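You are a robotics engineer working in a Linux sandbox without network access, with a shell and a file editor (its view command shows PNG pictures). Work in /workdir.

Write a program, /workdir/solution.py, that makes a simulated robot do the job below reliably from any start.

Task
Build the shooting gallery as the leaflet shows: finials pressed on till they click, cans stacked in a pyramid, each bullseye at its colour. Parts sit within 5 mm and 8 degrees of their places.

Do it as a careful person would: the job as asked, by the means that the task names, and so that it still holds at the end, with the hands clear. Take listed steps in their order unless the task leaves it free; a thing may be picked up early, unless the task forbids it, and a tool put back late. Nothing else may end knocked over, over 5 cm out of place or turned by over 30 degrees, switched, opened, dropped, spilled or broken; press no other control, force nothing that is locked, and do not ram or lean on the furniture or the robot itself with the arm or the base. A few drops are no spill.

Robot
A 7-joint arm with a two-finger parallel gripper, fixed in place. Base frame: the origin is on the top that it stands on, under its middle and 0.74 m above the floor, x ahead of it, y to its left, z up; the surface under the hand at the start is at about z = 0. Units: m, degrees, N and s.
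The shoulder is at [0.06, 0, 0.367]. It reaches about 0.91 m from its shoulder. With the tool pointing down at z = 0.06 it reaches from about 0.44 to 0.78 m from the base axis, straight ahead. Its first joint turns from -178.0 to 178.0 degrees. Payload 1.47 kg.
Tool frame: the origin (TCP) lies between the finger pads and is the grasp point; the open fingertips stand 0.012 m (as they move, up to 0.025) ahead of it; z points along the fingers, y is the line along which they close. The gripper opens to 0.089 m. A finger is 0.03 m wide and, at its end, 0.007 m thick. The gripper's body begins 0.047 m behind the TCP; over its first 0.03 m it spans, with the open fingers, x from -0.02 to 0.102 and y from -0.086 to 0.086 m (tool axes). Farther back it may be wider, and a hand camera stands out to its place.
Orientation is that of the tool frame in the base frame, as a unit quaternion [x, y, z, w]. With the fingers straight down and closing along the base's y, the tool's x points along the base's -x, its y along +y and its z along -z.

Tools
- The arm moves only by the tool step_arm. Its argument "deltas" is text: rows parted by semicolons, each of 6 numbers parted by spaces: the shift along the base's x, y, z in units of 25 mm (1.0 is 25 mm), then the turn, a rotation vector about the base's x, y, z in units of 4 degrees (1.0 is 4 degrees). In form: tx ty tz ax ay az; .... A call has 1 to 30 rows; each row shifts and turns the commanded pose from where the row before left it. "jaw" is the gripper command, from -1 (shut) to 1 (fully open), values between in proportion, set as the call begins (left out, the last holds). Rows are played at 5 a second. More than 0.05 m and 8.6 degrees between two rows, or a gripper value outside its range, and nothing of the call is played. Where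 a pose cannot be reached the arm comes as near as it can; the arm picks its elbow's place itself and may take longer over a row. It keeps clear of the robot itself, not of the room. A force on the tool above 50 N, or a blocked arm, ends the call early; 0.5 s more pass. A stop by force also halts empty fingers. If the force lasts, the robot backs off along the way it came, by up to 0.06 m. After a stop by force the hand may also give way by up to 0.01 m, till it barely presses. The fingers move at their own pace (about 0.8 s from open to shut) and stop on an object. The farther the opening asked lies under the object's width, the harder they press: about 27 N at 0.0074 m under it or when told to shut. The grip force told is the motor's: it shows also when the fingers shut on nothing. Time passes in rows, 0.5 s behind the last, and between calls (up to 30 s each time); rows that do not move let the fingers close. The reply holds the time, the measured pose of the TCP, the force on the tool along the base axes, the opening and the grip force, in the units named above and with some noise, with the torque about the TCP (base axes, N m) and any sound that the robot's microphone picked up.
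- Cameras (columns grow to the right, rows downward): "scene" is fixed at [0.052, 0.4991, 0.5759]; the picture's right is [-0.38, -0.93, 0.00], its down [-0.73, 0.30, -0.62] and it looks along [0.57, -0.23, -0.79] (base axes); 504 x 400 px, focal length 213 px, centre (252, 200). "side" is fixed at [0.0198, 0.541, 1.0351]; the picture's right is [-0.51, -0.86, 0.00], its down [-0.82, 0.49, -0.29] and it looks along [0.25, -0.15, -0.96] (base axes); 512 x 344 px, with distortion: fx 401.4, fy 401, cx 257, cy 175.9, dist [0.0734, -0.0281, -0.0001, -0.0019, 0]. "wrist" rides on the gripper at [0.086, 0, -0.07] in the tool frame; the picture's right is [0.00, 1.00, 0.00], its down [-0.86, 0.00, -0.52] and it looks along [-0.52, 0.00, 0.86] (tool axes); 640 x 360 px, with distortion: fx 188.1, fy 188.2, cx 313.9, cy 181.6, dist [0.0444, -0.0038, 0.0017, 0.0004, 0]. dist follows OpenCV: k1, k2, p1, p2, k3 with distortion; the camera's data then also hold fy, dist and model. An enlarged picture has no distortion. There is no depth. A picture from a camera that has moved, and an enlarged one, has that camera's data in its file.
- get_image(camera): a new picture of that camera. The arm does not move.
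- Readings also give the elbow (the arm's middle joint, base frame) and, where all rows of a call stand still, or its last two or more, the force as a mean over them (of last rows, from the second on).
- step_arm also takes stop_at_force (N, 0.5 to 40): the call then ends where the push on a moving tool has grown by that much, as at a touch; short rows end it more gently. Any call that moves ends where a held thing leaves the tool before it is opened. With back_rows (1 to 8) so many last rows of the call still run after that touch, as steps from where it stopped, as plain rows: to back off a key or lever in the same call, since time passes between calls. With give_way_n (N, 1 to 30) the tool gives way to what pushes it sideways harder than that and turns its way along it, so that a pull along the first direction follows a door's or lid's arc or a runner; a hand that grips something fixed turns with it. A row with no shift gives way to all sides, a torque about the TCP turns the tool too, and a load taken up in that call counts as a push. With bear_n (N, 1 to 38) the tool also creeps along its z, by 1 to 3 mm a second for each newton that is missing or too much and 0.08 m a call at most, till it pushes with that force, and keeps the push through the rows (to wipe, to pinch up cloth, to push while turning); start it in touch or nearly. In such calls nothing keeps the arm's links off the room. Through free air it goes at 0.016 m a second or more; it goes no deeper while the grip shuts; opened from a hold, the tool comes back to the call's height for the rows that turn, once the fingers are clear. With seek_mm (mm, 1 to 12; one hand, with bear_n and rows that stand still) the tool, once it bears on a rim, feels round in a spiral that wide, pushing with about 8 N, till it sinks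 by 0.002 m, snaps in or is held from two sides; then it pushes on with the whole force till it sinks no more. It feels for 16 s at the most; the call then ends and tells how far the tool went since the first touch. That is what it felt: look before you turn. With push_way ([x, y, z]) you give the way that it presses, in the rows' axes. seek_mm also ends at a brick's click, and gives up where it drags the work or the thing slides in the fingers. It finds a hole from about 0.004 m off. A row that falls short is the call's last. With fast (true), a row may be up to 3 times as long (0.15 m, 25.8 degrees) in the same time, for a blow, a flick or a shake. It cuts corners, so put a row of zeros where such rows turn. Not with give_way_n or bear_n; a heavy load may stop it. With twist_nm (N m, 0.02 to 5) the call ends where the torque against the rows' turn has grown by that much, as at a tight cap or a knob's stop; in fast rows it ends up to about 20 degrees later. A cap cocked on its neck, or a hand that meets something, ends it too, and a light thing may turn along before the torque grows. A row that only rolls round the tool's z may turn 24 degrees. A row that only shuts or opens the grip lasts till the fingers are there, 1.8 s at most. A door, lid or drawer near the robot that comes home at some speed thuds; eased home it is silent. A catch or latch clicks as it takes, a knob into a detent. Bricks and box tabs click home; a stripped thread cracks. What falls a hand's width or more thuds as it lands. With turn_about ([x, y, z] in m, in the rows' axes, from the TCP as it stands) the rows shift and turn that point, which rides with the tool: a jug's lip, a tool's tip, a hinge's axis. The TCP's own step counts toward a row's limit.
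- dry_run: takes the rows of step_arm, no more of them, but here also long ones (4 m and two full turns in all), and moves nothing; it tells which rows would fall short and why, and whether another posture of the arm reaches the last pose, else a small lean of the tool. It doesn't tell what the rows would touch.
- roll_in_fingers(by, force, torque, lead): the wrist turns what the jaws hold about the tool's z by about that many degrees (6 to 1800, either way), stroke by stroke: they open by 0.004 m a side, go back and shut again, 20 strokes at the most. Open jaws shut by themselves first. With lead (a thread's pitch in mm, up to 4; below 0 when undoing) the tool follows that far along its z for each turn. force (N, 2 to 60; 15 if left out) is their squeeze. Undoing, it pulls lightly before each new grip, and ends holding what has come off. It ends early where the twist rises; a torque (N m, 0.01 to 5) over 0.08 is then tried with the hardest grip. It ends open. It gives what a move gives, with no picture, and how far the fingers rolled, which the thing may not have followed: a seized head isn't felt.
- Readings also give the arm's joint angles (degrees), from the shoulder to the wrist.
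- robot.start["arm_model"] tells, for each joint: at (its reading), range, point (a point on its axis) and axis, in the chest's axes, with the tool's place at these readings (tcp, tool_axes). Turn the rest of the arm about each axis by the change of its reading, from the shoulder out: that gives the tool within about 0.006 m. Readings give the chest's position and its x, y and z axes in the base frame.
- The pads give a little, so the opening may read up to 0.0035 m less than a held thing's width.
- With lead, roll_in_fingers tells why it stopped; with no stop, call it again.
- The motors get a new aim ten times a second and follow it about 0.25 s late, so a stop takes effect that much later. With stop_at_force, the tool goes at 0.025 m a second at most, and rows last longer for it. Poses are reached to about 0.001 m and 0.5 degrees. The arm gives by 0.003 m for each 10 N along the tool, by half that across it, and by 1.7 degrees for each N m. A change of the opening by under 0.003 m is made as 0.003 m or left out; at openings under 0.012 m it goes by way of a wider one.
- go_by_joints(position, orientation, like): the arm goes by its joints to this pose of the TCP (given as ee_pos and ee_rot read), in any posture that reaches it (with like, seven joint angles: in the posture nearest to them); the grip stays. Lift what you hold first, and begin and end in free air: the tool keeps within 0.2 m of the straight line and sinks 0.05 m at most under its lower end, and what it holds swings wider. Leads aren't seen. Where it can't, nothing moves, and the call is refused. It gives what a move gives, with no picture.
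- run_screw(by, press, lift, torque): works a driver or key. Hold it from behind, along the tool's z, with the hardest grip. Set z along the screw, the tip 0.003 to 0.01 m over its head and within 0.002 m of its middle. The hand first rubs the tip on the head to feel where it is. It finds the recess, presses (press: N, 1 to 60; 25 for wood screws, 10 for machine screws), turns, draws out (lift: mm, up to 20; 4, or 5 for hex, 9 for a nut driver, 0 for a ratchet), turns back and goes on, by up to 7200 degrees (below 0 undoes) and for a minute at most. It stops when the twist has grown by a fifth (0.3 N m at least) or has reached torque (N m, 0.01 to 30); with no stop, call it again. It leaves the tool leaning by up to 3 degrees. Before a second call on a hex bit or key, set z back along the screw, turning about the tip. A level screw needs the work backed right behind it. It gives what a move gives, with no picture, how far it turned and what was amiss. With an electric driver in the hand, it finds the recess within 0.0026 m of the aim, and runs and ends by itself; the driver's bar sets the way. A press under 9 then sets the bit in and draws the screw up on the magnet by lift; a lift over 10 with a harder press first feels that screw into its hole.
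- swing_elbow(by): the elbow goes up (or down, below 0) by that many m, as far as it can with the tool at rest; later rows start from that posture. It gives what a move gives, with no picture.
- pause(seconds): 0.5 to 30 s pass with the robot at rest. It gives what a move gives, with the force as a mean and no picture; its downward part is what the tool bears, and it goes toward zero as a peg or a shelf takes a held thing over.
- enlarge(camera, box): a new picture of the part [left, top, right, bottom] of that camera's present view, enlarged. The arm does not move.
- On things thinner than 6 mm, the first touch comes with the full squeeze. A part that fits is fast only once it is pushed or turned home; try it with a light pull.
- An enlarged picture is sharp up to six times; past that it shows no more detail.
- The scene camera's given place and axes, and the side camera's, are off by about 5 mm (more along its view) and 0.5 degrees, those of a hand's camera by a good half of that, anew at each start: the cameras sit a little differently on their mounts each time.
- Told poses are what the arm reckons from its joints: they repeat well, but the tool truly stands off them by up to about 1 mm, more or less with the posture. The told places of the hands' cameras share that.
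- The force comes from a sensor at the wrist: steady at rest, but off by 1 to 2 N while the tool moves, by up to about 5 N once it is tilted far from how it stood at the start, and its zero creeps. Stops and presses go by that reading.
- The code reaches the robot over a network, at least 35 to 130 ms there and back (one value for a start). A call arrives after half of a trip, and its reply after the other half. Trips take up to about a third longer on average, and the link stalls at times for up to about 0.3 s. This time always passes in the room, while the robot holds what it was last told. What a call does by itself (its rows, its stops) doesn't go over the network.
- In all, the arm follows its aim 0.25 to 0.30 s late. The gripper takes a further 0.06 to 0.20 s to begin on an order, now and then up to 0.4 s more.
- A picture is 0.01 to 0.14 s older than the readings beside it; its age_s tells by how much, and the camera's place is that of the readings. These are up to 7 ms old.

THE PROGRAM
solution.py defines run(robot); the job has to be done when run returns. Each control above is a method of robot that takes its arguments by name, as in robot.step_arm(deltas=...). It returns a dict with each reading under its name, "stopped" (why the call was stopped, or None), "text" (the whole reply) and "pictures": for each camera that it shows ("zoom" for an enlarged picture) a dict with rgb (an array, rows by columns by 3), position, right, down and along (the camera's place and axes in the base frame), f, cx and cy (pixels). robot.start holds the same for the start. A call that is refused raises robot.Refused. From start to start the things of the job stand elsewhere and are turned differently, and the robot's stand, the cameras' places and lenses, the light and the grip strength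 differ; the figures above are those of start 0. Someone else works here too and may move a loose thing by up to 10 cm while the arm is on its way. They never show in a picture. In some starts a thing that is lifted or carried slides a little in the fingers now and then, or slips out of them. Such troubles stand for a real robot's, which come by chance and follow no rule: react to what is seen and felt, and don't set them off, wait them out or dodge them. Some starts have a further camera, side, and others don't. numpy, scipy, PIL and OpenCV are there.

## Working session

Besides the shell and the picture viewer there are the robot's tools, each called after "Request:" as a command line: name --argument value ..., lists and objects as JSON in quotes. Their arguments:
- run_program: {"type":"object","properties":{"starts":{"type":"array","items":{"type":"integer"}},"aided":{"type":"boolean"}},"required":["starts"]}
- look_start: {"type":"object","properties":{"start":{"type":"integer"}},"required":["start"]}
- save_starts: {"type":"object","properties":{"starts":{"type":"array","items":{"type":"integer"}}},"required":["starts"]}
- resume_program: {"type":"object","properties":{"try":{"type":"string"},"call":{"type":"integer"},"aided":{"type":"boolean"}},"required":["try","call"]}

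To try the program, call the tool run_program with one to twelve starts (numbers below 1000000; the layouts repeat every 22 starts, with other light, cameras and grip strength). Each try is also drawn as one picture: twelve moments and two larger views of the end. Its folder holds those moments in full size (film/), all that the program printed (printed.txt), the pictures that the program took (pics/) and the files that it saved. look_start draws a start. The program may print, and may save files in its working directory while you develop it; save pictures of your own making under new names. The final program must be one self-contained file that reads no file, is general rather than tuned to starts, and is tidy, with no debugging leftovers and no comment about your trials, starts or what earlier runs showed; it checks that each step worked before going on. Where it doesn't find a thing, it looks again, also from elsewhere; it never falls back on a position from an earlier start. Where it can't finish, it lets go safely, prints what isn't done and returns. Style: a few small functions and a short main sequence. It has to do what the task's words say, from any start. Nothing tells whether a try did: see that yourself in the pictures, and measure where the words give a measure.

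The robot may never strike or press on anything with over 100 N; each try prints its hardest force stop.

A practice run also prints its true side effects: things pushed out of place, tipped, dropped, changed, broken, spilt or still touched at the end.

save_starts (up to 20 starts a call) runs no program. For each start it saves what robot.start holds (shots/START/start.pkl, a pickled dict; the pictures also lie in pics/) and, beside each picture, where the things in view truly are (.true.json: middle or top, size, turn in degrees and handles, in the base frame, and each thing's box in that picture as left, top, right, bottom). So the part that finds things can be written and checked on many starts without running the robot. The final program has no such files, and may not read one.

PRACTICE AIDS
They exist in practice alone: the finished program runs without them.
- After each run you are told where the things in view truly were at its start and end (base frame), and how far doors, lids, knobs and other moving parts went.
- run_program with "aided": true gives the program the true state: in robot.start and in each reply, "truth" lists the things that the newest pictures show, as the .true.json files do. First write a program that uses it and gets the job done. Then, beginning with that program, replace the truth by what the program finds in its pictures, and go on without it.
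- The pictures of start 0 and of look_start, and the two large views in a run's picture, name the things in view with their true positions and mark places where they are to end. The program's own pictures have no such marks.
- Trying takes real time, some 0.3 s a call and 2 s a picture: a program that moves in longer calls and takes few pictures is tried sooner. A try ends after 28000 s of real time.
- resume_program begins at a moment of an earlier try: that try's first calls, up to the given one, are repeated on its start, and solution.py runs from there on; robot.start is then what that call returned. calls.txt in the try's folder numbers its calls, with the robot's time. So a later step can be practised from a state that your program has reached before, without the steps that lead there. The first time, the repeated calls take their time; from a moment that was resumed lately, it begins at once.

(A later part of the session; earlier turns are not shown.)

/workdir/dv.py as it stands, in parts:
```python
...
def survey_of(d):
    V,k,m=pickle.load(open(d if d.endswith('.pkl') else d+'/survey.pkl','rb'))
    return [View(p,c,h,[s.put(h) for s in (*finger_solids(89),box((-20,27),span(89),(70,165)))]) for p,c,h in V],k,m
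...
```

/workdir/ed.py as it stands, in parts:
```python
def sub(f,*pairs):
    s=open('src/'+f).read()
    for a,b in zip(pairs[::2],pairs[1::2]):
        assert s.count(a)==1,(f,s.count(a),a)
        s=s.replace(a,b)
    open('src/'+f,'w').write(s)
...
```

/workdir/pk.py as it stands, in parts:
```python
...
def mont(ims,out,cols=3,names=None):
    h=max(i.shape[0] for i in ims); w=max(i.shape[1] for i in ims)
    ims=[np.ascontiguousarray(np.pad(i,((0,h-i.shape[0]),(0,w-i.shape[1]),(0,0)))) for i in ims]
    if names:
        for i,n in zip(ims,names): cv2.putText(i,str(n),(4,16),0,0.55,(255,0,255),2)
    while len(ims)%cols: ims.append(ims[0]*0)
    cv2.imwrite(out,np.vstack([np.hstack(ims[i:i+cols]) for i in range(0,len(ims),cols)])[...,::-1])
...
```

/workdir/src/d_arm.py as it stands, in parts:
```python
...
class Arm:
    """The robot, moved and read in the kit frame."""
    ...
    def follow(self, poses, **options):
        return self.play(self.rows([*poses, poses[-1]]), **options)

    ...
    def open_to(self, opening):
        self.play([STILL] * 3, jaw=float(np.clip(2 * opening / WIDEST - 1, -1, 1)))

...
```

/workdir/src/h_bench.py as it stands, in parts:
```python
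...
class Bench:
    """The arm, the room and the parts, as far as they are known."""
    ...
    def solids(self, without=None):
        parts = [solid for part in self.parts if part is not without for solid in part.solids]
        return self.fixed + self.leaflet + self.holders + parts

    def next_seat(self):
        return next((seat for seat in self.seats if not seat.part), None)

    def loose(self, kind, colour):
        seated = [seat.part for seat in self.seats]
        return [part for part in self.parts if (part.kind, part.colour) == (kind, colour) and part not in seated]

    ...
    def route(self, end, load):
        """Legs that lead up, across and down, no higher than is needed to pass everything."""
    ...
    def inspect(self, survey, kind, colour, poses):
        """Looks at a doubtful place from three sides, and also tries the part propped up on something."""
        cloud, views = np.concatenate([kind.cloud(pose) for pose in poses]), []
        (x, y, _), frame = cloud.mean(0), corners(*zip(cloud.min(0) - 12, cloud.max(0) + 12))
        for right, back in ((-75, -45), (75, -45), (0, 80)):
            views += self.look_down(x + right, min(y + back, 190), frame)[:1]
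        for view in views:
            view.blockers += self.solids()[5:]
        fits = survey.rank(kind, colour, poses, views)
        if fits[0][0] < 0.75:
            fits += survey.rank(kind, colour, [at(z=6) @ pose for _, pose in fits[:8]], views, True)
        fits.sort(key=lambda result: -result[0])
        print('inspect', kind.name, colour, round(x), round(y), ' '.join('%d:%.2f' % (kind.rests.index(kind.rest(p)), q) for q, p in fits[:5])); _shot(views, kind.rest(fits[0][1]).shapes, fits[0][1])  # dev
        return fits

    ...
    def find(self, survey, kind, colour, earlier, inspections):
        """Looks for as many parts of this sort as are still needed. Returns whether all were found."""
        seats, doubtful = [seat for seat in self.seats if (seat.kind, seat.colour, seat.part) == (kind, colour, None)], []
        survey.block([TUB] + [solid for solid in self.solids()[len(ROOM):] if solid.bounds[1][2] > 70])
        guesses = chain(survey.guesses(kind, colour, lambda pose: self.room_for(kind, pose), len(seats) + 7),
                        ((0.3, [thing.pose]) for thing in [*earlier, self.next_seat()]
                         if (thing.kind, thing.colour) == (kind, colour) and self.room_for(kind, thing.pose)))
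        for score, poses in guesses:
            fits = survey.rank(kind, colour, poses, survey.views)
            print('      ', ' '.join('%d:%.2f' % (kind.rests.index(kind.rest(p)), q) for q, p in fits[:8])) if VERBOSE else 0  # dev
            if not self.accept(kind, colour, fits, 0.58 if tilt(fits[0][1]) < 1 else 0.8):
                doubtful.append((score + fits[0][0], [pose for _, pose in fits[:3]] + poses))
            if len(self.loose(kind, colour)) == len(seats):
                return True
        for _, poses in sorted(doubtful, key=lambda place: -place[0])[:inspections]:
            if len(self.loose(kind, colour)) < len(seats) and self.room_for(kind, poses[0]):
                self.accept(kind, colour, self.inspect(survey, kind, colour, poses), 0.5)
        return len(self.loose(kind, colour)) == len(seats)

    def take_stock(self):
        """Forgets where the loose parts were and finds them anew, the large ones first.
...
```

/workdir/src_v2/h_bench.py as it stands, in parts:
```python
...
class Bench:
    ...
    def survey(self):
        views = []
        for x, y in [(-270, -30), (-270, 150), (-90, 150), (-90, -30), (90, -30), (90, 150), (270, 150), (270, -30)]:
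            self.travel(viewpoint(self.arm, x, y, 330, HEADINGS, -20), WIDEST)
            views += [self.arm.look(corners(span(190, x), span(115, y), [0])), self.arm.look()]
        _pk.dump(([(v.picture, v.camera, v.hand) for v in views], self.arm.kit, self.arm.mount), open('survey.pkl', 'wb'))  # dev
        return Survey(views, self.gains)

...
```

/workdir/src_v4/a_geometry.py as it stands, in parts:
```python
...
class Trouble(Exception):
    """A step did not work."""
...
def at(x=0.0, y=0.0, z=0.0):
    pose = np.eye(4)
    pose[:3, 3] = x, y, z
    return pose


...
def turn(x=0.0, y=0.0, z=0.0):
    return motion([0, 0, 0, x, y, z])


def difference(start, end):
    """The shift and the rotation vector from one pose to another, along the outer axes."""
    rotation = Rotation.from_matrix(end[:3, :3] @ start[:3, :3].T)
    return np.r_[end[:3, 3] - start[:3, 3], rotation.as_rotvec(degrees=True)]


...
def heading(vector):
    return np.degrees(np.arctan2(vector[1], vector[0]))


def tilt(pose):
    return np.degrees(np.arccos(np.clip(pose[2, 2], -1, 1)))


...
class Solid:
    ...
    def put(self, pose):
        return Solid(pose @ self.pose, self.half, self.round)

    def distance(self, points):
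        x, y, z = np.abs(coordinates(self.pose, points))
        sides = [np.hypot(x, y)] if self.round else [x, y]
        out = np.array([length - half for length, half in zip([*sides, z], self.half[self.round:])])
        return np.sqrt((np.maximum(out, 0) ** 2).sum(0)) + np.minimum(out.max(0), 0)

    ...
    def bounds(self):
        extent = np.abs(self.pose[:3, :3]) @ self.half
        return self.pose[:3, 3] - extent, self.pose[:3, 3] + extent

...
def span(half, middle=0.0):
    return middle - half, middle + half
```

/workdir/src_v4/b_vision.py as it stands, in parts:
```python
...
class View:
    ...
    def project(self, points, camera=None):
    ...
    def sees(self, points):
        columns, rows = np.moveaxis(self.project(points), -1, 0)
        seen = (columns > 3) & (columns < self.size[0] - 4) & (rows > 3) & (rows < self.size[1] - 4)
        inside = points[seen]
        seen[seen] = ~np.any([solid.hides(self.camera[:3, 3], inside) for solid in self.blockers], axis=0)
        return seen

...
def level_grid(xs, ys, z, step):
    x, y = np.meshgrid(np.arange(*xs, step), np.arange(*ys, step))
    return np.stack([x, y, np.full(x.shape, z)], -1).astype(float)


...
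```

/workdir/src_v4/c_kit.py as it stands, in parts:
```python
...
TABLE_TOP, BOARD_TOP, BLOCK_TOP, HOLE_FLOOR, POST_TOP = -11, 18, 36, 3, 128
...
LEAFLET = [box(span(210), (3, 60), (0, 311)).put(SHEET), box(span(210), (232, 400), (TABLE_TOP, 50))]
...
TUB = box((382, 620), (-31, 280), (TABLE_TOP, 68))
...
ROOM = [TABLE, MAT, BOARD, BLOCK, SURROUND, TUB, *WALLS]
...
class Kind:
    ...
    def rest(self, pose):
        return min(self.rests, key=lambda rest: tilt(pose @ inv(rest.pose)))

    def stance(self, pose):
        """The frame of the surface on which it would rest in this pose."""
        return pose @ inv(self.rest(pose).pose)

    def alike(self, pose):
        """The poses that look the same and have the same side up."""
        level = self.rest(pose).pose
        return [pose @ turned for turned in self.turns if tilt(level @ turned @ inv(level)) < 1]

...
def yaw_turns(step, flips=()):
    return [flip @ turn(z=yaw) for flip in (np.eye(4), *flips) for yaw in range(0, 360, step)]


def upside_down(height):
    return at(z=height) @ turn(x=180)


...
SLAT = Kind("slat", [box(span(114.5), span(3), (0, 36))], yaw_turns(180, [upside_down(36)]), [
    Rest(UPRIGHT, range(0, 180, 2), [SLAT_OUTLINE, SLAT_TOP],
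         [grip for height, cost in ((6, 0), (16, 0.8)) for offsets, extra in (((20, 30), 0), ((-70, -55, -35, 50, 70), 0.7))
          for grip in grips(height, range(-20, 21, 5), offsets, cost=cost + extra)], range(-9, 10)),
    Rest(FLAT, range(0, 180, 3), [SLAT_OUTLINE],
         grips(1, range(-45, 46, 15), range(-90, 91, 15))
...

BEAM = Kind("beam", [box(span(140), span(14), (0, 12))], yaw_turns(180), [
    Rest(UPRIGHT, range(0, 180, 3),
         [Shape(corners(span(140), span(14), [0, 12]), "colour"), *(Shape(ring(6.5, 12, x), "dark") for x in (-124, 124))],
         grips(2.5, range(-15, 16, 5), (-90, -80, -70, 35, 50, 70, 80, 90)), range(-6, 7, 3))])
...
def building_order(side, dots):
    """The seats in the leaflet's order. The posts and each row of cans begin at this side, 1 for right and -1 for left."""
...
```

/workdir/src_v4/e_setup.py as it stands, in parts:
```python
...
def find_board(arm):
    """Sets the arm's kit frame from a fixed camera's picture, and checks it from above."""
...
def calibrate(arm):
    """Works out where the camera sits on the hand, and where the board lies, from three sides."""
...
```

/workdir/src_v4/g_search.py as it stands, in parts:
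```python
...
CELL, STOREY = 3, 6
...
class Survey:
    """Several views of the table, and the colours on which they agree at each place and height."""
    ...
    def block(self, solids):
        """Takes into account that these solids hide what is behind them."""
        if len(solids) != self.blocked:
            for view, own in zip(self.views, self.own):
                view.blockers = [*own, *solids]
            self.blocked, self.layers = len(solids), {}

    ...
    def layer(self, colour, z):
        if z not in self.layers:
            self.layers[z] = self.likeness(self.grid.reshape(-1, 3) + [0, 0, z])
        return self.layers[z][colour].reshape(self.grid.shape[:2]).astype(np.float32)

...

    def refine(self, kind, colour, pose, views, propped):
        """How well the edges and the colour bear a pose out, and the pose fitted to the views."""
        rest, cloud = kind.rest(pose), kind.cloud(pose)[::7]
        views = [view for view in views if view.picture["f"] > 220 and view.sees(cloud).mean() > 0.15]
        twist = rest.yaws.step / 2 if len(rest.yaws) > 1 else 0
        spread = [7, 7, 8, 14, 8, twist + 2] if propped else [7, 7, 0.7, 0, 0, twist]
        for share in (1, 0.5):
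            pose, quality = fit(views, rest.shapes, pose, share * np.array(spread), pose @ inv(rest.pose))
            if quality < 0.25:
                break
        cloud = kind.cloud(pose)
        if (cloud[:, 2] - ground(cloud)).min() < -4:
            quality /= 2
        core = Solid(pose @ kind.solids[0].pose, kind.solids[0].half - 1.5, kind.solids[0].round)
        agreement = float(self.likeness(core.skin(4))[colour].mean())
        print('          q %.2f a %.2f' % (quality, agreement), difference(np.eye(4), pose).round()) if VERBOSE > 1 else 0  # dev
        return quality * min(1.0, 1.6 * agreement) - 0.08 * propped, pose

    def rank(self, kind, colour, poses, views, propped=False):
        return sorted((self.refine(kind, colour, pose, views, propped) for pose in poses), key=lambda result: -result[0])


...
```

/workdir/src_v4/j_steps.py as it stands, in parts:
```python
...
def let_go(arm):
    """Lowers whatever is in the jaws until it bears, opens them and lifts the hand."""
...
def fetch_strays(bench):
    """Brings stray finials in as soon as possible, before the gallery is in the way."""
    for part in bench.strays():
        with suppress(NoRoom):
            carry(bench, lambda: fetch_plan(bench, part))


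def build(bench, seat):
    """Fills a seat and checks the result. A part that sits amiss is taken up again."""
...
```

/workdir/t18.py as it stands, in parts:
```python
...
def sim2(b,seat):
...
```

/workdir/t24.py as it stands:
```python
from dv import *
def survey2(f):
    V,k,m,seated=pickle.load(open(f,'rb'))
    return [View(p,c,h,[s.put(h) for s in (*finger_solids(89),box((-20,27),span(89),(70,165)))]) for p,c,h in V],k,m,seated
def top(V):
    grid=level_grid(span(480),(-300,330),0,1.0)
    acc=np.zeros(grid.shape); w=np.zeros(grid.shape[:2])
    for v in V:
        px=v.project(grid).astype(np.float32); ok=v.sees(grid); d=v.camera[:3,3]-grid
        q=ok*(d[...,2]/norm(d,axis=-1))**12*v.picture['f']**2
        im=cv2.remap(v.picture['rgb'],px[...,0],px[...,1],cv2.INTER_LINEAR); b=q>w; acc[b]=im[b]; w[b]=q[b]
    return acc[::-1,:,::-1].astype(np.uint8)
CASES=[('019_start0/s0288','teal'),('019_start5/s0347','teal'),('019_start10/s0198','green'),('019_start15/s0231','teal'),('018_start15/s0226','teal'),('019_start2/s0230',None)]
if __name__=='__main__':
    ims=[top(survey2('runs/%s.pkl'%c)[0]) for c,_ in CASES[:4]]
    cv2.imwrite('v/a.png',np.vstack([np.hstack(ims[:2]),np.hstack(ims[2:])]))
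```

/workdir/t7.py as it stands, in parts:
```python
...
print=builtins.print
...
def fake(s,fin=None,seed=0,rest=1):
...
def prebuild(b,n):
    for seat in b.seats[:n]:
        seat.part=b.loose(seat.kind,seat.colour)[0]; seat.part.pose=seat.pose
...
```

```bash
cd /workdir && python3 - <<'E'
from ed import *
sub('g_search.py','''    def refine(self, kind, colour, pose, views, propped):
''','''    def slanting(self, kind, colour, known):
        """Poses for a long part that may lie anyhow: along the line on which most of its colour lies, rolled in steps."""
        points = np.concatenate([(self.grid + [0, 0, z])[self.layer(colour, z) > 0.6] for z in range(5, 150, 2 * STOREY)])
        points = points[np.min([solid.distance(points) for solid in known], axis=0) > 6]
        if len(points) < 300:
            return []
        line = max((points[(norm(np.cross(points - a, b - a), axis=1) < 24 * norm(b - a)) & (norm(points - (a + b) / 2, axis=1) < 170)]
                    for a, b in np.random.default_rng(0).choice(points, (300, 2))), key=len)
        way = np.linalg.svd(line - line.mean(0), full_matrices=False)[2][0]
        middle = at(*line.mean(0)) @ turn(z=heading(way)) @ turn(y=-np.degrees(np.arcsin(way[2])))
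        poses = [middle @ turn(x=roll) @ inv(kind.solids[0].pose) for roll in range(-45, 135, 15)]
        return [pose for pose in poses if tilt(pose @ inv(kind.rest(pose).pose)) < 60]

    def refine(self, kind, colour, pose, views, propped):
''')
sub('h_bench.py','''        for _, poses in sorted(doubtful,''','''        if inspections and kind in (SLAT, BEAM) and (poses := survey.slanting(kind, colour, self.solids()[len(ROOM):])):
            doubtful.append((np.inf, [pose for _, pose in survey.rank(kind, colour, poses, survey.views, True)[:4]]))
        for _, poses in sorted(doubtful,''',
'''        if fits[0][0] < 0.75:
            fits += survey.rank(kind, colour, [at(z=6) @ pose''','''        if fits[0][0] < 0.85:
            fits += survey.rank(kind, colour, [at(z=4) @ pose''')
E
cat > t25.py <<'E'
from t24 import *
from t18 import *
for c,col in CASES[int(sys.argv[1]):int(sys.argv[2])]:
    V,k,m,seated=survey2('runs/%s.pkl'%c); 
    v=max(V[1::2],key=lambda v:v.sees(level_grid(span(100),(25,70),18,5)).mean()-norm(v.camera[:2,3])/1000)
    points = level_grid(span(100), (25, 70), BOARD_TOP, 5).reshape(-1, 3); cc,rr=np.rint(v.project(points[v.sees(points)])).astype(int).T; g=np.array([180,170,125])/np.median(v.picture['rgb'][rr,cc],axis=0)
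    seats=building_order(1,['red']*4); known=[s.put(p) for i,p in seated for s in seats[i].kind.solids]
    t=time.time(); S=Survey(V,g); S.block([TUB]+[s for s in known if s.bounds[1][2]>70])
    fits=S.rank(SLAT,col,S.slanting(SLAT,col,known+LEAFLET),S.views,True); print(c,'t',time.time()-t)
    for q,p in fits[:3]: print('   q %.2f'%q,(p@SLAT.solids[0].pose)[:3,3].round(1),'axis',p[:3,0].round(2),'normal',p[:3,1].round(2))
    s=int(c.split('start')[1].split('/')[0]); n=len(seated); b=fake(s,[(-249,113,0),(271,155,0)],rest=0); prebuild(b,n)
    b.loose(SLAT,b.seats[n].colour)[0].pose=fits[0][1]; sim2(b,b.seats[n])
E
(python3 t25.py 0 2 > v/t7a.txt 2>&1 & python3 t25.py 2 5 > v/t7b.txt 2>&1; wait); cat v/t7a.txt v/t7b.txt
```

```text
019_start0/s0288 t 8.143314838409424
   q 0.37 [-370.4   58.8   -5.8] axis [-0.02 -1.    0.01] normal [-0.21  0.02  0.98]
   q 0.37 [-370.4   58.8   -5.8] axis [-0.02 -1.    0.01] normal [-0.21  0.02  0.98]
   q 0.37 [-370.4   58.8   -5.8] axis [-0.02 -1.    0.01] normal [-0.21  0.02  0.98]
TROUBLE there is no way to grip it 0.8s
019_start5/s0347 t 7.658389329910278
   q 0.67 [-33.9  79.2  44.7] axis [-0.72 -0.61  0.34] normal [0.03 0.47 0.88]
   q 0.65 [-33.8  79.2  43.8] axis [-0.72 -0.6   0.34] normal [0.01 0.48 0.88]
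   q 0.63 [-33.8  79.1  43.8] axis [-0.72 -0.6   0.33] normal [0.01 0.47 0.88]
slat teal r 1 c0.6 | pick [-12.  96.  32.] yaw 40 tilt 28 st 179 gap 10.5 | place [  0.  72. 131.] yaw 0 tilt 0 gap 30 2.3s  route(0/-20,15,0.99,5.0)
slat teal r 1 c7.8 | pick [  0.  65. 131.] yaw 0 tilt 90 st 118 gap 30 | place seat yaw 0 tilt 0 gap 8.4 2.1s  route(0/-20,255,-1.61,-1.6)
019_start10/s0198 t 8.45152235031128
   q 0.82 [ 0.3 98.9 17.8] axis [1. 0. 0.] normal [-0.    0.22  0.98]
   q 0.81 [ 0.1 98.9 17.9] axis [1. 0. 0.] normal [-0.    0.21  0.98]
   q 0.81 [ 0.2 98.2 14.3] axis [1. 0. 0.] normal [-0.   -0.08  1.  ]
slat green r 1 c0.2 | pick [ 0. 98. 15.] yaw -180 tilt 13 st 189 gap 10.4 | place [  0.  72. 131.] yaw -180 tilt 0 gap 30 0.4s 
slat green r 1 c8.2 | pick [ -0.  61. 131.] yaw -165 tilt 90 st 101 gap 30 | place seat yaw 180 tilt 15 gap 13.6 0.4s 
019_start15/s0231 t 8.475464582443237
   q 0.77 [-151.9  -14.5   21.7] axis [-0.94  0.32 -0.08] normal [ 0.06 -0.07 -1.  ]
   q 0.73 [-151.6  -14.3   21.9] axis [-0.94  0.32 -0.08] normal [-0.1  -0.05  0.99]
   q 0.73 [-151.6  -14.3   21.9] axis [-0.94  0.32 -0.08] normal [-0.1  -0.05  0.99]
TROUBLE there is no way to grip it 5.1s
018_start15/s0226 t 6.552703142166138
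   q 0.67 [-306.7   27.3   11. ] axis [-0. -1. -0.] normal [ 0.42 -0.    0.91]
   q 0.67 [-306.7   27.3   11. ] axis [-0. -1. -0.] normal [ 0.42 -0.    0.91]
   q 0.67 [-306.7   27.3   11. ] axis [-0. -1. -0.] normal [ 0.42 -0.    0.91]
slat teal r 1 c7.4 | pick [-310.   72.    4.] yaw 90 tilt 9 st 36 gap 9.8 | place [  0.  72. 131.] yaw -180 tilt 0 gap 30 1.6s  route(-20/0,15,0.99,8.0)
slat teal r 1 c7.4 | pick [  0.  65. 131.] yaw 180 tilt 90 st 174 gap 30 | place seat yaw 180 tilt 0 gap 8.4 0.2s 
```

```bash
cd /workdir && python3 - <<'E'
from ed import *
sub('g_search.py','''        poses = [middle @ turn(x=roll) @ inv(kind.solids[0].pose) for roll in range(-45, 135, 15)]
        return [pose for pose in poses if tilt(pose @ inv(kind.rest(pose).pose)) < 60]
''','''        return [kind.righted(middle @ turn(x=roll) @ inv(kind.solids[0].pose)) for roll in range(0, 180, 20)]
''','''- 0.08 * propped, pose''','''- 0.08 * propped, kind.righted(pose) if propped else pose''')
sub('c_kit.py','''    def alike(self, pose):''','''    def righted(self, pose):
        """Of the poses that look the same, the one that is nearest to a way of resting."""
        return min((pose @ turned for turned in self.turns), key=lambda same: tilt(self.stance(same)))

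    def alike(self, pose):''','''(0, 12))], yaw_turns(180), [''','''(0, 12))], yaw_turns(180, [upside_down(12)]), [''')
E
cat > x/drop.py <<'E'
def work(bench):
    try:
        bench.take_stock()
        while bench.next_seat():
            fetch_strays(bench)
            build(bench, bench.next_seat())
    except Trouble as trouble:
        seat = bench.next_seat()
        print(f"Trouble with the {seat.colour} {seat.kind.name}: {trouble}")
        let_go(bench.arm)


def run(robot):
    arm = Arm(robot)
    board_view = find_board(arm)
    calibrate(arm)
    bench, rounds = Bench(arm, board_view), Counter()
    while bench.next_seat() and rounds[bench.next_seat()] < 5:
        rounds[bench.next_seat()] += 1
        work(bench)
    missing = [f"{seat.colour} {seat.kind.name}" for seat in bench.seats if not seat.part]
    print("Not done: " + ", ".join(missing) if missing else "The shooting gallery is built.")


_place, _count = place, Counter()
def place(bench, plan, held):
    arm, seat = bench.arm, plan.seat
    rnd = np.random.default_rng(int(abs(arm.mount[0, 3]) * 1e4) + 1000 * (bench.seats.index(seat) if seat in bench.seats else 0))
    if seat in bench.seats and not _count[seat] and rnd.uniform() < (0.6 if seat.kind is not BEAM else 1):
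        _count[seat] += 1
        legs = bench.route(at(z=plan.drop + seat.depth + 30) @ seat.pose @ inv(held), (plan.part, held))
        poses = legs[0] + legs[1] + legs[2]
        n = int(len(poses) * rnd.uniform(0.25, 0.95))
        arm.follow(poses[:n]); arm.open_to(plan.width + 14)
        print('Trouble: test drop', plan.part.kind.name, difference(np.eye(4), arm.hand @ held).round())
        raise Trouble('test')
    return _place(bench, plan, held)
_order = building_order
def building_order(side, dots):
    return _order(side, dots)[:6]
E
python3 t25.py 3 4; python3 build.py x/drop.py
```

```text
019_start15/s0231 t 5.255449056625366
   q 0.73 [-151.6  -14.3   21.9] axis [-0.94  0.32 -0.08] normal [-0.1  -0.05  0.99]
   q 0.73 [-151.6  -14.3   21.9] axis [-0.94  0.32 -0.08] normal [-0.1  -0.05  0.99]
   q 0.72 [-153.   -14.1   21.5] axis [ 0.94 -0.32  0.09] normal [-0.07  0.08  0.99]
slat teal r 1 c0.4 | pick [-166.   -9.   18.] yaw 161 tilt 6 st 150 gap 7.7 | place [  0.  72. 131.] yaw -180 tilt 0 gap 30 1.4s  route(0/-20,15,0.99,3.8)
slat teal r 1 c7.4 | pick [  0.  65. 131.] yaw 180 tilt 90 st 174 gap 30 | place seat yaw 180 tilt 0 gap 8.4 0.3s 
1743 lines
```

Request:
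run_program --starts '[1,3,6,7,12,14,16,18]'

```text
start 1: the program ran to its end; ended at 865 s after 487 calls; force stops 0; side effects: none; picture: runs/023_start1/film.png
truly, at the start (base frame, m): grooved post middle [0.605, -0.373, 0.086], turned -180.0 degrees; grooved post middle [0.185, -0.373, 0.086], turned 0.0 degrees; green back slat middle [0.395, -0.36, 0.029], turned -180.0 degrees; teal back slat middle [0.73, -0.263, 0.029], turned -90.0 degrees; blue back slat middle [0.395, -0.4, 0.029], turned -180.0 degrees; red roof beam middle [0.06, -0.263, 0.017], turned -90.0 degrees; yellow bullseye middle [0.67, -0.173, 0.043], turned -180.0 degrees; red bullseye middle [0.598, -0.273, 0.043], turned -180.0 degrees; blue bullseye middle [0.67, -0.273, 0.043], turned -180.0 degrees; green bullseye middle [0.598, -0.173, 0.043], turned -180.0 degrees; orange toy can middle [0.219, -0.304, 0.025], turned 105.0 degrees; orange toy can middle [0.144, -0.311, 0.025], turned -109.0 degrees; orange toy can middle [0.192, -0.228, 0.025], turned -180.0 degrees; orange toy can middle [0.126, -0.228, 0.025], turned -180.0 degrees; orange toy can middle [0.192, -0.158, 0.025], turned -180.0 degrees; orange toy can middle [0.126, -0.158, 0.025], turned -180.0 degrees
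truly, at the end (base frame, m): grooved post middle [0.515, -0.292, 0.089], turned 180.0 degrees; grooved post middle [0.275, -0.292, 0.089], turned 0.0 degrees; green back slat middle [0.394, -0.333, 0.023], turned 180.0 degrees; teal back slat middle [0.73, -0.263, 0.029], turned -90.0 degrees; blue back slat middle [0.395, -0.4, 0.029], turned -180.0 degrees; red roof beam middle [0.06, -0.263, 0.017], turned -90.0 degrees; yellow bullseye middle [0.67, -0.173, 0.043], turned -180.0 degrees; red bullseye middle [0.598, -0.273, 0.043], turned -180.0 degrees; blue bullseye middle [0.67, -0.273, 0.043], turned -180.0 degrees; green bullseye middle [0.598, -0.173, 0.043], turned -180.0 degrees; orange toy can middle [0.219, -0.304, 0.025], turned 105.0 degrees; orange toy can middle [0.144, -0.311, 0.025], turned -109.0 degrees; orange toy can middle [0.192, -0.228, 0.025], turned -180.0 degrees; orange toy can middle [0.126, -0.228, 0.025], turned -180.0 degrees; orange toy can middle [0.192, -0.158, 0.025], turned -180.0 degrees; orange toy can middle [0.126, -0.158, 0.025], turned -180.0 degrees
[67] Trouble: test drop post [211. 135.  48.   0.   0. 180.]
[67] Trouble with the wood post: test
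[148] Trouble: test drop post [-210.  135.   48.   -0.    0.   -0.]
[148] Trouble with the wood post: test
[235] Trouble: test drop slat [  0. 109. 173.   0.   0.   0.]
[235] Trouble with the green slat: test
[322] Trouble with the green slat: there is no way to grip it
[358] Trouble with the green slat: there is no way to grip it
[401] Trouble with the green slat: there is no way to grip it
[444] Trouble with the green slat: there is no way to grip it
[486] Trouble with the green slat: there is no way to grip it
[487] Not done: green slat, teal slat, blue slat, red beam
calls 487 pictures 168 real s 777

start 3: the program ran to its end; ended at 1593 s after 827 calls; force stops 0; side effects: none; picture: runs/023_start3/film.png
truly, at the start (base frame, m): grooved post middle [0.605, -0.423, 0.086], turned -180.0 degrees; grooved post middle [0.185, -0.423, 0.086], turned 0.0 degrees; green back slat middle [0.395, -0.41, 0.029], turned 180.0 degrees; teal back slat middle [0.73, -0.313, 0.029], turned -90.0 degrees; blue back slat middle [0.395, -0.45, 0.029], turned 180.0 degrees; red roof beam middle [0.06, -0.313, 0.017], turned -90.0 degrees; yellow bullseye middle [0.67, -0.223, 0.043], turned 180.0 degrees; red bullseye middle [0.598, -0.323, 0.043], turned 180.0 degrees; blue bullseye middle [0.67, -0.323, 0.043], turned 180.0 degrees; green bullseye middle [0.598, -0.223, 0.043], turned 180.0 degrees; orange toy can middle [0.186, -0.334, 0.025], turned 135.0 degrees; orange toy can middle [0.123, -0.372, 0.025], turned 180.0 degrees; orange toy can middle [0.192, -0.278, 0.025], turned 180.0 degrees; orange toy can middle [0.126, -0.278, 0.025], turned 180.0 degrees; orange toy can middle [0.192, -0.208, 0.025], turned 180.0 degrees; orange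 toy can middle [0.126, -0.208, 0.025], turned 180.0 degrees
truly, at the end (base frame, m): grooved post middle [0.504, -0.355, 0.041], turned 119.0 degrees; grooved post middle [0.275, -0.342, 0.089], turned 0.0 degrees; green back slat middle [0.395, -0.41, 0.029], turned -180.0 degrees; teal back slat middle [0.73, -0.313, 0.029], turned -90.0 degrees; blue back slat middle [0.395, -0.45, 0.029], turned -180.0 degrees; red roof beam middle [0.06, -0.313, 0.017], turned -90.0 degrees; yellow bullseye middle [0.67, -0.223, 0.043], turned -180.0 degrees; red bullseye middle [0.598, -0.323, 0.043], turned -180.0 degrees; blue bullseye middle [0.67, -0.323, 0.043], turned -180.0 degrees; green bullseye middle [0.598, -0.223, 0.043], turned -180.0 degrees; orange toy can middle [0.186, -0.334, 0.025], turned 135.0 degrees; orange toy can middle [0.123, -0.372, 0.025], turned -180.0 degrees; orange toy can middle [0.192, -0.278, 0.025], turned -180.0 degrees; orange toy can middle [0.126, -0.278, 0.025], turned -180.0 degrees; orange toy can middle [0.192, -0.208, 0.025], turned -180.0 degrees; orange toy can middle [0.126, -0.208, 0.025], turned -180.0 degrees
[69] Trouble: test drop post [ 211.  133.   18.   -0.   -1. -180.]
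[69] Trouble with the wood post: test
[153] Trouble: test drop post [-180.  107.   48.   -0.    0.   -0.]
[153] Trouble with the wood post: test
[288] Trouble with the wood post: none was found
[422] Trouble with the wood post: none was found
[557] Trouble with the wood post: none was found
[692] Trouble with the wood post: none was found
[826] Trouble with the wood post: none was found
[827] Not done: wood post, green slat, teal slat, blue slat, red beam
calls 827 pictures 346 real s 1625

start 6: the program ran to its end; ended at 913 s after 519 calls; force stops 0; side effects: none; picture: runs/023_start6/film.png
truly, at the start (base frame, m): grooved post middle [0.605, -0.423, 0.086], turned -180.0 degrees; grooved post middle [0.185, -0.423, 0.086], turned 0.0 degrees; green back slat middle [0.395, -0.41, 0.029], turned 180.0 degrees; teal back slat middle [0.73, -0.313, 0.029], turned -90.0 degrees; blue back slat middle [0.395, -0.45, 0.029], turned 180.0 degrees; red roof beam middle [0.06, -0.313, 0.017], turned -90.0 degrees; yellow bullseye middle [0.67, -0.223, 0.043], turned 180.0 degrees; red bullseye middle [0.598, -0.323, 0.043], turned 180.0 degrees; blue bullseye middle [0.67, -0.323, 0.043], turned 180.0 degrees; green bullseye middle [0.598, -0.223, 0.043], turned 180.0 degrees; orange toy can middle [0.217, -0.329, 0.025], turned 101.0 degrees; orange toy can middle [0.114, -0.34, 0.025], turned -3.0 degrees; orange toy can middle [0.192, -0.278, 0.025], turned 180.0 degrees; orange toy can middle [0.126, -0.278, 0.025], turned 180.0 degrees; orange toy can middle [0.192, -0.208, 0.025], turned 180.0 degrees; orange toy can middle [0.126, -0.208, 0.025], turned 180.0 degrees
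truly, at the end (base frame, m): grooved post middle [0.515, -0.342, 0.089], turned -180.0 degrees; grooved post middle [0.275, -0.342, 0.089], turned 0.0 degrees; green back slat middle [0.395, -0.342, 0.047], turned 180.0 degrees; teal back slat middle [0.45, -0.383, 0.023], turned 0.0 degrees; blue back slat middle [0.395, -0.45, 0.029], turned -180.0 degrees; red roof beam middle [0.06, -0.313, 0.017], turned -90.0 degrees; yellow bullseye middle [0.67, -0.223, 0.043], turned -180.0 degrees; red bullseye middle [0.598, -0.323, 0.043], turned -180.0 degrees; blue bullseye middle [0.67, -0.323, 0.043], turned -180.0 degrees; green bullseye middle [0.598, -0.223, 0.043], turned -180.0 degrees; orange toy can middle [0.217, -0.329, 0.025], turned 101.0 degrees; orange toy can middle [0.108, -0.338, 0.025], turned -2.0 degrees; orange toy can middle [0.192, -0.278, 0.025], turned -180.0 degrees; orange toy can middle [0.126, -0.278, 0.025], turned -180.0 degrees; orange toy can middle [0.192, -0.208, 0.025], turned -180.0 degrees; orange toy can middle [0.126, -0.208, 0.025], turned -180.0 degrees
[69] Trouble: test drop post [140.  72.  48.  -0.  -0. 180.]
[69] Trouble with the wood post: test
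[165] Trouble: test drop post [-209.  135.   28.    0.   -0.    0.]
[165] Trouble with the wood post: test
[279] Trouble: test drop slat [-60.  46. 173.  -0.  -0. -17.]
[279] Trouble with the teal slat: test
[362] Trouble with the teal slat: there is no way to grip it
[398] Trouble with the teal slat: there is no way to grip it
[438] Trouble with the teal slat: there is no way to grip it
[478] Trouble with the teal slat: there is no way to grip it
[518] Trouble with the teal slat: there is no way to grip it
[519] Not done: teal slat, blue slat, red beam
calls 519 pictures 174 real s 766

start 7: the program ran to its end; ended at 893 s after 493 calls; force stops 0; side effects: none; picture: runs/023_start7/film.png
truly, at the start (base frame, m): grooved post middle [0.655, -0.373, 0.086], turned -180.0 degrees; grooved post middle [0.235, -0.373, 0.086], turned 0.0 degrees; green back slat middle [0.445, -0.36, 0.029], turned -180.0 degrees; teal back slat middle [0.78, -0.263, 0.029], turned -90.0 degrees; blue back slat middle [0.445, -0.4, 0.029], turned -180.0 degrees; red roof beam middle [0.11, -0.263, 0.017], turned -90.0 degrees; yellow bullseye middle [0.72, -0.173, 0.043], turned -180.0 degrees; red bullseye middle [0.648, -0.273, 0.043], turned -180.0 degrees; blue bullseye middle [0.72, -0.273, 0.043], turned -180.0 degrees; green bullseye middle [0.648, -0.173, 0.043], turned -180.0 degrees; orange toy can middle [0.242, -0.298, 0.025], turned -180.0 degrees; orange toy can middle [0.188, -0.313, 0.025], turned 92.0 degrees; orange toy can middle [0.242, -0.228, 0.025], turned -180.0 degrees; orange toy can middle [0.171, -0.254, 0.025], turned -135.0 degrees; orange toy can middle [0.242, -0.158, 0.025], turned -180.0 degrees; orange toy can middle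 [0.176, -0.158, 0.025], turned -180.0 degrees
truly, at the end (base frame, m): grooved post middle [0.565, -0.292, 0.089], turned -180.0 degrees; grooved post middle [0.325, -0.292, 0.089], turned 0.0 degrees; green back slat middle [0.445, -0.292, 0.047], turned -180.0 degrees; teal back slat middle [0.749, -0.268, 0.02], turned -91.0 degrees; blue back slat middle [0.445, -0.4, 0.029], turned -180.0 degrees; red roof beam middle [0.11, -0.263, 0.017], turned -90.0 degrees; yellow bullseye middle [0.72, -0.173, 0.043], turned -180.0 degrees; red bullseye middle [0.648, -0.273, 0.043], turned -180.0 degrees; blue bullseye middle [0.72, -0.273, 0.043], turned -180.0 degrees; green bullseye middle [0.648, -0.173, 0.043], turned -180.0 degrees; orange toy can middle [0.242, -0.298, 0.025], turned -180.0 degrees; orange toy can middle [0.188, -0.313, 0.025], turned 92.0 degrees; orange toy can middle [0.242, -0.228, 0.025], turned -180.0 degrees; orange toy can middle [0.171, -0.254, 0.025], turned -135.0 degrees; orange toy can middle [0.242, -0.158, 0.025], turned -180.0 degrees; orange toy can middle [0.176, -0.158, 0.025], turned -180.0 degrees
[96] Trouble: test drop post [-201.  125.   48.   -0.   -0.   -0.]
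[96] Trouble with the wood post: test
[258] Trouble: test drop slat [-323.   30.  174.   -6.    5.  -86.]
[258] Trouble with the teal slat: test
[344] Trouble with the teal slat: there is no way to grip it
[381] Trouble with the teal slat: there is no way to grip it
[418] Trouble with the teal slat: there is no way to grip it
[455] Trouble with the teal slat: there is no way to grip it
[492] Trouble with the teal slat: there is no way to grip it
[493] Not done: teal slat, blue slat, red beam
calls 493 pictures 176 real s 845

start 12: the program ran to its end; ended at 869 s after 536 calls; force stops 0; side effects: none; picture: runs/023_start12/film.png
truly, at the start (base frame, m): grooved post middle [0.366, 0.232, 0.086], turned -45.0 degrees; grooved post middle [0.663, -0.065, 0.086], turned 135.0 degrees; green back slat middle [0.506, 0.074, 0.029], turned -45.0 degrees; teal back slat middle [0.2, 0.243, 0.029], turned 45.0 degrees; blue back slat middle [0.534, 0.103, 0.029], turned -45.0 degrees; red roof beam middle [0.674, -0.231, 0.017], turned 45.0 degrees; yellow bullseye middle [0.179, 0.136, 0.043], turned -45.0 degrees; red bullseye middle [0.301, 0.156, 0.043], turned -45.0 degrees; blue bullseye middle [0.25, 0.207, 0.043], turned -45.0 degrees; green bullseye middle [0.23, 0.086, 0.043], turned -45.0 degrees; orange toy can middle [0.605, -0.113, 0.025], turned -45.0 degrees; orange toy can middle [0.652, -0.16, 0.025], turned -45.0 degrees; orange toy can middle [0.556, -0.163, 0.025], turned -45.0 degrees; orange toy can middle [0.602, -0.209, 0.025], turned -45.0 degrees; orange toy can middle [0.506, -0.212, 0.025], turned -45.0 degrees; orange toy can middle [0.553, -0.259, 0.025], turned -45.0 degrees
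truly, at the end (base frame, m): grooved post middle [0.372, 0.111, 0.089], turned -45.0 degrees; grooved post middle [0.542, -0.058, 0.089], turned 135.0 degrees; green back slat middle [0.456, 0.027, 0.047], turned -45.0 degrees; teal back slat middle [0.457, 0.027, 0.083], turned -45.0 degrees; blue back slat middle [0.457, 0.027, 0.119], turned -45.0 degrees; red roof beam middle [0.629, -0.136, 0.025], turned 45.0 degrees; yellow bullseye middle [0.179, 0.136, 0.043], turned -45.0 degrees; red bullseye middle [0.301, 0.156, 0.043], turned -45.0 degrees; blue bullseye middle [0.25, 0.207, 0.043], turned -45.0 degrees; green bullseye middle [0.23, 0.086, 0.043], turned -45.0 degrees; orange toy can middle [0.605, -0.113, 0.025], turned -45.0 degrees; orange toy can middle [0.649, -0.224, 0.024], turned -128.0 degrees; orange toy can middle [0.556, -0.163, 0.025], turned -45.0 degrees; orange toy can middle [0.618, -0.226, 0.025], turned -44.0 degrees; orange toy can middle [0.506, -0.212, 0.025], turned -45.0 degrees; orange toy can middle [0.553, -0.259, 0.025], turned -45.0 degrees
[134] Trouble: test drop slat [ -2. 108. 173.   0.  -0.   0.]
[134] Trouble with the green slat: test
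[279] Trouble: test drop beam [250.  47. 182.   0.   0.  64.]
[279] Trouble with the red beam: test
[368] Trouble with the red beam: there is no way to grip it
[410] Trouble with the red beam: there is no way to grip it
[452] Trouble with the red beam: there is no way to grip it
[494] Trouble with the red beam: there is no way to grip it
[535] Trouble with the red beam: there is no way to grip it
[536] Not done: red beam
calls 536 pictures 165 real s 572

start 14: the program ran to its end; ended at 1376 s after 703 calls; force stops 0; side effects: none; picture: runs/023_start14/film.png
truly, at the start (base frame, m): grooved post middle [0.555, -0.423, 0.086], turned -180.0 degrees; grooved post middle [0.135, -0.423, 0.086], turned 0.0 degrees; green back slat middle [0.345, -0.41, 0.029], turned 180.0 degrees; teal back slat middle [0.68, -0.313, 0.029], turned -90.0 degrees; blue back slat middle [0.345, -0.45, 0.029], turned 180.0 degrees; red roof beam middle [0.01, -0.313, 0.017], turned -90.0 degrees; yellow bullseye middle [0.62, -0.223, 0.043], turned 180.0 degrees; red bullseye middle [0.548, -0.323, 0.043], turned 180.0 degrees; blue bullseye middle [0.62, -0.323, 0.043], turned 180.0 degrees; green bullseye middle [0.548, -0.223, 0.043], turned 180.0 degrees; orange toy can middle [0.142, -0.348, 0.025], turned 180.0 degrees; orange toy can middle [0.088, -0.378, 0.025], turned 170.0 degrees; orange toy can middle [0.142, -0.278, 0.025], turned 180.0 degrees; orange toy can middle [0.053, -0.289, 0.025], turned 99.0 degrees; orange toy can middle [0.142, -0.208, 0.025], turned 180.0 degrees; orange toy can middle [0.076, -0.208, 0.025], turned 180.0 degrees
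truly, at the end (base frame, m): grooved post middle [0.441, -0.387, 0.03], turned 89.0 degrees; grooved post middle [0.225, -0.342, 0.089], turned 0.0 degrees; green back slat middle [0.345, -0.41, 0.029], turned 180.0 degrees; teal back slat middle [0.68, -0.313, 0.029], turned -90.0 degrees; blue back slat middle [0.345, -0.45, 0.029], turned -180.0 degrees; red roof beam middle [0.01, -0.313, 0.017], turned -90.0 degrees; yellow bullseye middle [0.62, -0.223, 0.043], turned -180.0 degrees; red bullseye middle [0.548, -0.323, 0.043], turned -180.0 degrees; blue bullseye middle [0.62, -0.323, 0.043], turned -180.0 degrees; green bullseye middle [0.548, -0.223, 0.043], turned -180.0 degrees; orange toy can middle [0.142, -0.348, 0.025], turned -180.0 degrees; orange toy can middle [0.088, -0.378, 0.025], turned 170.0 degrees; orange toy can middle [0.142, -0.278, 0.025], turned -180.0 degrees; orange toy can middle [0.053, -0.289, 0.025], turned 99.0 degrees; orange toy can middle [0.142, -0.208, 0.025], turned -180.0 degrees; orange toy can middle [0.076, -0.208, 0.025], turned -180.0 degrees
[102] Trouble: test drop post [-180.  107.   48.   -0.    0.   -0.]
[102] Trouble with the wood post: test
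[185] Trouble with the wood post: there is no way to grip it
[312] Trouble with the wood post: none was found
[443] Trouble with the wood post: none was found
[572] Trouble with the wood post: none was found
[702] Trouble with the wood post: none was found
[703] Not done: wood post, green slat, teal slat, blue slat, red beam
calls 703 pictures 295 real s 1406

start 16: the program ran to its end; ended at 1569 s after 894 calls; force stops 0; side effects: none; picture: runs/023_start16/film.png
truly, at the start (base frame, m): grooved post middle [0.366, 0.232, 0.086], turned -45.0 degrees; grooved post middle [0.663, -0.065, 0.086], turned 135.0 degrees; green back slat middle [0.506, 0.074, 0.029], turned -45.0 degrees; teal back slat middle [0.2, 0.243, 0.029], turned 45.0 degrees; blue back slat middle [0.534, 0.103, 0.029], turned -45.0 degrees; red roof beam middle [0.674, -0.231, 0.017], turned 45.0 degrees; yellow bullseye middle [0.179, 0.136, 0.043], turned -45.0 degrees; red bullseye middle [0.301, 0.156, 0.043], turned -45.0 degrees; blue bullseye middle [0.25, 0.207, 0.043], turned -45.0 degrees; green bullseye middle [0.23, 0.086, 0.043], turned -45.0 degrees; orange toy can middle [0.605, -0.113, 0.025], turned -45.0 degrees; orange toy can middle [0.652, -0.16, 0.025], turned -45.0 degrees; orange toy can middle [0.556, -0.163, 0.025], turned -45.0 degrees; orange toy can middle [0.602, -0.209, 0.025], turned -45.0 degrees; orange toy can middle [0.506, -0.212, 0.025], turned -45.0 degrees; orange toy can middle [0.553, -0.259, 0.025], turned -45.0 degrees
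truly, at the end (base frame, m): grooved post middle [0.373, 0.111, 0.089], turned -45.0 degrees; grooved post middle [0.542, -0.059, 0.089], turned 135.0 degrees; green back slat middle [0.457, 0.026, 0.047], turned -45.0 degrees; teal back slat middle [0.458, 0.026, 0.083], turned 135.0 degrees; blue back slat middle [0.559, 0.129, 0.017], turned -44.0 degrees; red roof beam middle [0.674, -0.231, 0.017], turned 45.0 degrees; yellow bullseye middle [0.179, 0.136, 0.043], turned -45.0 degrees; red bullseye middle [0.301, 0.156, 0.043], turned -45.0 degrees; blue bullseye middle [0.25, 0.207, 0.043], turned -45.0 degrees; green bullseye middle [0.23, 0.086, 0.043], turned -45.0 degrees; orange toy can middle [0.605, -0.113, 0.025], turned -45.0 degrees; orange toy can middle [0.652, -0.16, 0.025], turned -45.0 degrees; orange toy can middle [0.556, -0.163, 0.025], turned -45.0 degrees; orange toy can middle [0.602, -0.209, 0.025], turned -45.0 degrees; orange toy can middle [0.506, -0.212, 0.025], turned -45.0 degrees; orange toy can middle [0.553, -0.259, 0.025], turned -45.0 degrees
[166] Trouble: test drop slat [-281.   73.  173.   -0.   -0.   75.]
[166] Trouble with the teal slat: test
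[334] Trouble: test drop slat [  0. 162. 116.   0.  -0.  -0.]
[334] Trouble with the blue slat: test
[440] Trouble with the blue slat: the jaws did not close on it
[562] Trouble with the blue slat: the jaws did not close on it
[676] Trouble with the blue slat: the jaws did not close on it
[783] Trouble with the blue slat: the jaws did not close on it
[892] Trouble with the blue slat: the jaws did not close on it
[894] Not done: blue slat, red beam
calls 894 pictures 282 real s 1054

start 18: the program ran to its end; ended at 1140 s after 668 calls; force stops 0; side effects: none; picture: runs/023_start18/film.png
truly, at the start (base frame, m): grooved post middle [0.505, -0.423, 0.086], turned -180.0 degrees; grooved post middle [0.085, -0.423, 0.086], turned 0.0 degrees; green back slat middle [0.295, -0.41, 0.029], turned 180.0 degrees; teal back slat middle [0.63, -0.313, 0.029], turned -90.0 degrees; blue back slat middle [0.295, -0.45, 0.029], turned 180.0 degrees; red roof beam middle [-0.04, -0.313, 0.017], turned -90.0 degrees; yellow bullseye middle [0.57, -0.223, 0.043], turned 180.0 degrees; red bullseye middle [0.498, -0.323, 0.043], turned 180.0 degrees; blue bullseye middle [0.57, -0.323, 0.043], turned 180.0 degrees; green bullseye middle [0.498, -0.223, 0.043], turned 180.0 degrees; orange toy can middle [0.105, -0.327, 0.025], turned -123.0 degrees; orange toy can middle [0.051, -0.334, 0.025], turned 70.0 degrees; orange toy can middle [0.078, -0.282, 0.025], turned 94.0 degrees; orange toy can middle [0.008, -0.278, 0.025], turned -111.0 degrees; orange toy can middle [0.092, -0.208, 0.025], turned 180.0 degrees; orange toy can middle [0.026, -0.208, 0.025], turned 180.0 degrees
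truly, at the end (base frame, m): grooved post middle [0.415, -0.342, 0.089], turned -180.0 degrees; grooved post middle [0.175, -0.342, 0.089], turned 0.0 degrees; green back slat middle [0.295, -0.342, 0.047], turned -180.0 degrees; teal back slat middle [0.296, -0.342, 0.083], turned 180.0 degrees; blue back slat middle [0.297, -0.387, 0.025], turned -180.0 degrees; red roof beam middle [-0.04, -0.313, 0.017], turned -90.0 degrees; yellow bullseye middle [0.57, -0.22, 0.043], turned -180.0 degrees; red bullseye middle [0.498, -0.323, 0.043], turned -180.0 degrees; blue bullseye middle [0.57, -0.323, 0.043], turned -180.0 degrees; green bullseye middle [0.498, -0.223, 0.043], turned -180.0 degrees; orange toy can middle [0.105, -0.327, 0.025], turned -123.0 degrees; orange toy can middle [0.051, -0.334, 0.025], turned 70.0 degrees; orange toy can middle [0.078, -0.282, 0.025], turned 94.0 degrees; orange toy can middle [0.008, -0.278, 0.025], turned -111.0 degrees; orange toy can middle [0.092, -0.208, 0.025], turned -180.0 degrees; orange toy can middle [0.026, -0.208, 0.025], turned -180.0 degrees
[160] Trouble: test drop slat [-304.   26.  173.   -0.    0.  -82.]
[160] Trouble with the teal slat: test
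[326] Trouble: test drop slat [ -1. 162. 174.  -0.   0.   0.]
[326] Trouble with the blue slat: test
[418] Trouble with the blue slat: the jaws did not close on it
[477] Trouble with the blue slat: the jaws did not close on it
[533] Trouble with the blue slat: the jaws did not close on it
[627] Trouble with the blue slat: the jaws did not close on it
[667] Trouble with the blue slat: there is no way to grip it
[668] Not done: blue slat, red beam
calls 668 pictures 207 real s 845
```

```bash
cd /workdir && cat > t26.py <<'E'
from t24 import *
ims=[]
for d in sys.argv[1:]:
    V,k,m=survey_of(d if d.endswith('.pkl') else 'runs/'+d); im=top(V)[60:540,60:900].copy(); cv2.putText(im,d,(5,470),0,0.8,(255,0,255),2); ims.append(im[...,::-1])
mont(ims,'v/a.png',2)
E
python3 t26.py 023_start{1,3,6,7,12,14,16,18}; for s in 1 3 6 7 12 14 16 18; do echo == $s; tac runs/023_start$s/log.txt | awk '/test drop/{exit}1' | tac | grep -E "(find|inspect) (slat|post|beam)|plan|closed|Trouble" | grep -v -E "find (slat|beam|post) [a-z]+ [0-9.]+ rest 0 \[ *-?(33[45]|[01])\. " | head -7 | sed 's/  */ /g' | cut -c1-170; done
```

```text
== 1
[235] Trouble with the green slat: test
[274] find beam red 0.88 rest 0 [336. 25. -0. -0. 0. 90.] rivals 0
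[308] find beam red 0.88 rest 0 [336. 25. -0. -0. 0. 90.] rivals 0
[322] inspect slat green 2 96 1:0.91 1:0.91 1:0.58 1:0.57
[322] find slat green 0.91 rest 1 [ 1. 94. 10. -36. -0. -0.] 1:0.91 1:0.58 1:0.57 rivals 0
[322] Trouble with the green slat: there is no way to grip it
[358] find beam red 0.88 rest 0 [336. 26. -0. 0. 0. 90.] rivals 0
== 3
[153] Trouble with the wood post: test
[239] inspect post wood -166 100 0:0.20 0:0.19 0:0.18 0:0.18 0:0.18
[251] inspect post wood -155 186 4:0.16 4:0.15 2:0.14 2:0.13 2:0.11
[263] inspect post wood -138 186 4:0.15 4:0.14 4:0.14 4:0.14 2:0.13
[275] inspect post wood -169 102 0:0.18 0:0.17 0:0.17 0:0.17 0:0.16
[288] inspect post wood 44 185 2:0.24 4:0.19 1:0.17 1:0.15 4:0.15
[288] Trouble with the wood post: none was found
== 6
[279] Trouble with the teal slat: test
[362] inspect slat teal -55 96 1:0.89 1:0.89 1:0.89 1:0.89 1:0.79
[362] find slat teal 0.89 rest 1 [-55. 93. 9. -34. -0. 0.] 1:0.89 1:0.89 1:0.89 rivals 0
[362] Trouble with the teal slat: there is no way to grip it
[398] find slat teal 0.91 rest 1 [-54. 94. 9. -34. -0. 0.] rivals 0
[398] Trouble with the teal slat: there is no way to grip it
[438] find slat blue 0.90 rest 0 [ 2. 162. 0. 0. 0. -0.] rivals 0
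== 7
[258] Trouble with the teal slat: test
[344] inspect slat teal -305 30 1:0.86 1:0.86 1:0.86 1:0.86
[344] find slat teal 0.86 rest 1 [-304. 30. 6. -17. -17. 88.] 1:0.86 1:0.86 1:0.86 rivals 0
[344] Trouble with the teal slat: there is no way to grip it
[381] find slat teal 0.83 rest 1 [-304. 27. 5. -17. -17. 88.] rivals 0
[381] Trouble with the teal slat: there is no way to grip it
[418] find slat teal 0.86 rest 1 [-303. 30. 6. -17. -17. 88.] rivals 0
== 12
[279] Trouble with the red beam: test
[368] inspect beam red 236 61 0:0.91 0:0.91 0:0.91 0:0.91
[368] find beam red 0.91 rest 0 [230. 60. 16. 69. 69. 69.] 0:0.91 0:0.91 0:0.91 rivals 0
[368] Trouble with the red beam: there is no way to grip it
[410] find beam red 0.89 rest 0 [230. 61. 15. 69. 69. 69.] rivals 0
[410] Trouble with the red beam: there is no way to grip it
[452] find beam red 0.89 rest 0 [230. 61. 15. 69. 69. 69.] rivals 0
== 14
[102] Trouble with the wood post: test
[185] inspect post wood -108 101 2:0.70 2:0.61 2:0.28 4:0.28 2:0.28
[185] find post wood 0.70 rest 2 [-108. 99. 0. -0. 0. -2.] 2:0.61 2:0.28 4:0.28 rivals 0
[185] Trouble with the wood post: there is no way to grip it
[263] inspect post wood -106 101 2:0.29 2:0.29 2:0.29 2:0.29 4:0.28
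[276] inspect post wood -101 101 2:0.29 2:0.28 2:0.26 2:0.25
[288] inspect post wood -167 111 4:0.25 4:0.25 4:0.23 2:0.23 3:0.22
== 16
[334] Trouble with the blue slat: test
[426] inspect slat blue -7 192 0:0.50 1:0.50 1:0.48 0:0.43 0:0.42
[426] plan slat blue rest 0 cost 1.6 grip [19.8 0. 10.8 0. 20. 0. ] pick [ 20. 199. 50.] yaw 11 tilt 35 roll 31 241 seat
[432] plan slat blue rest 0 cost 1.5 grip [19.8 0. 10.8 0. 20. 0. ] pick [ 22. 194. 47.] yaw 11 tilt 35 roll 31 243 seat
[440] closed 0.0 [-0.1 -0.25 -0.35] [-0.3, 0.7, 0.1] [-0.11, -0.05, -0.04] 22.6
[440] Trouble with the blue slat: the jaws did not close on it
[533] inspect slat blue -2 195 0:0.86 0:0.73 1:0.63 0:0.53 1:0.27
== 18
[326] Trouble with the blue slat: test
[408] inspect slat blue 0 144 1:0.86 1:0.86 1:0.78 1:0.76
[408] find slat blue 0.86 rest 1 [ 0. 143. 15. -8. 1. 2.] 1:0.86 1:0.78 1:0.76 rivals 0
[408] plan slat blue rest 1 cost 0.2 grip [ 0. -2.7 18. 0. -127.3 -127.3] pick [ 0. 143. 15.] yaw -178 tilt 8 roll 8 194 [ 0. 72. 131.]
[418] closed 0.0 [-0.11 0.04 0.01] [0.6, 0.5, 1.1] [-0.09, 0.05, 0.01] 23.0
[418] Trouble with the blue slat: the jaws did not close on it
[461] find slat blue 0.86 rest 1 [ 0. 131. 13. -8. 1. -0.] rivals 0
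```

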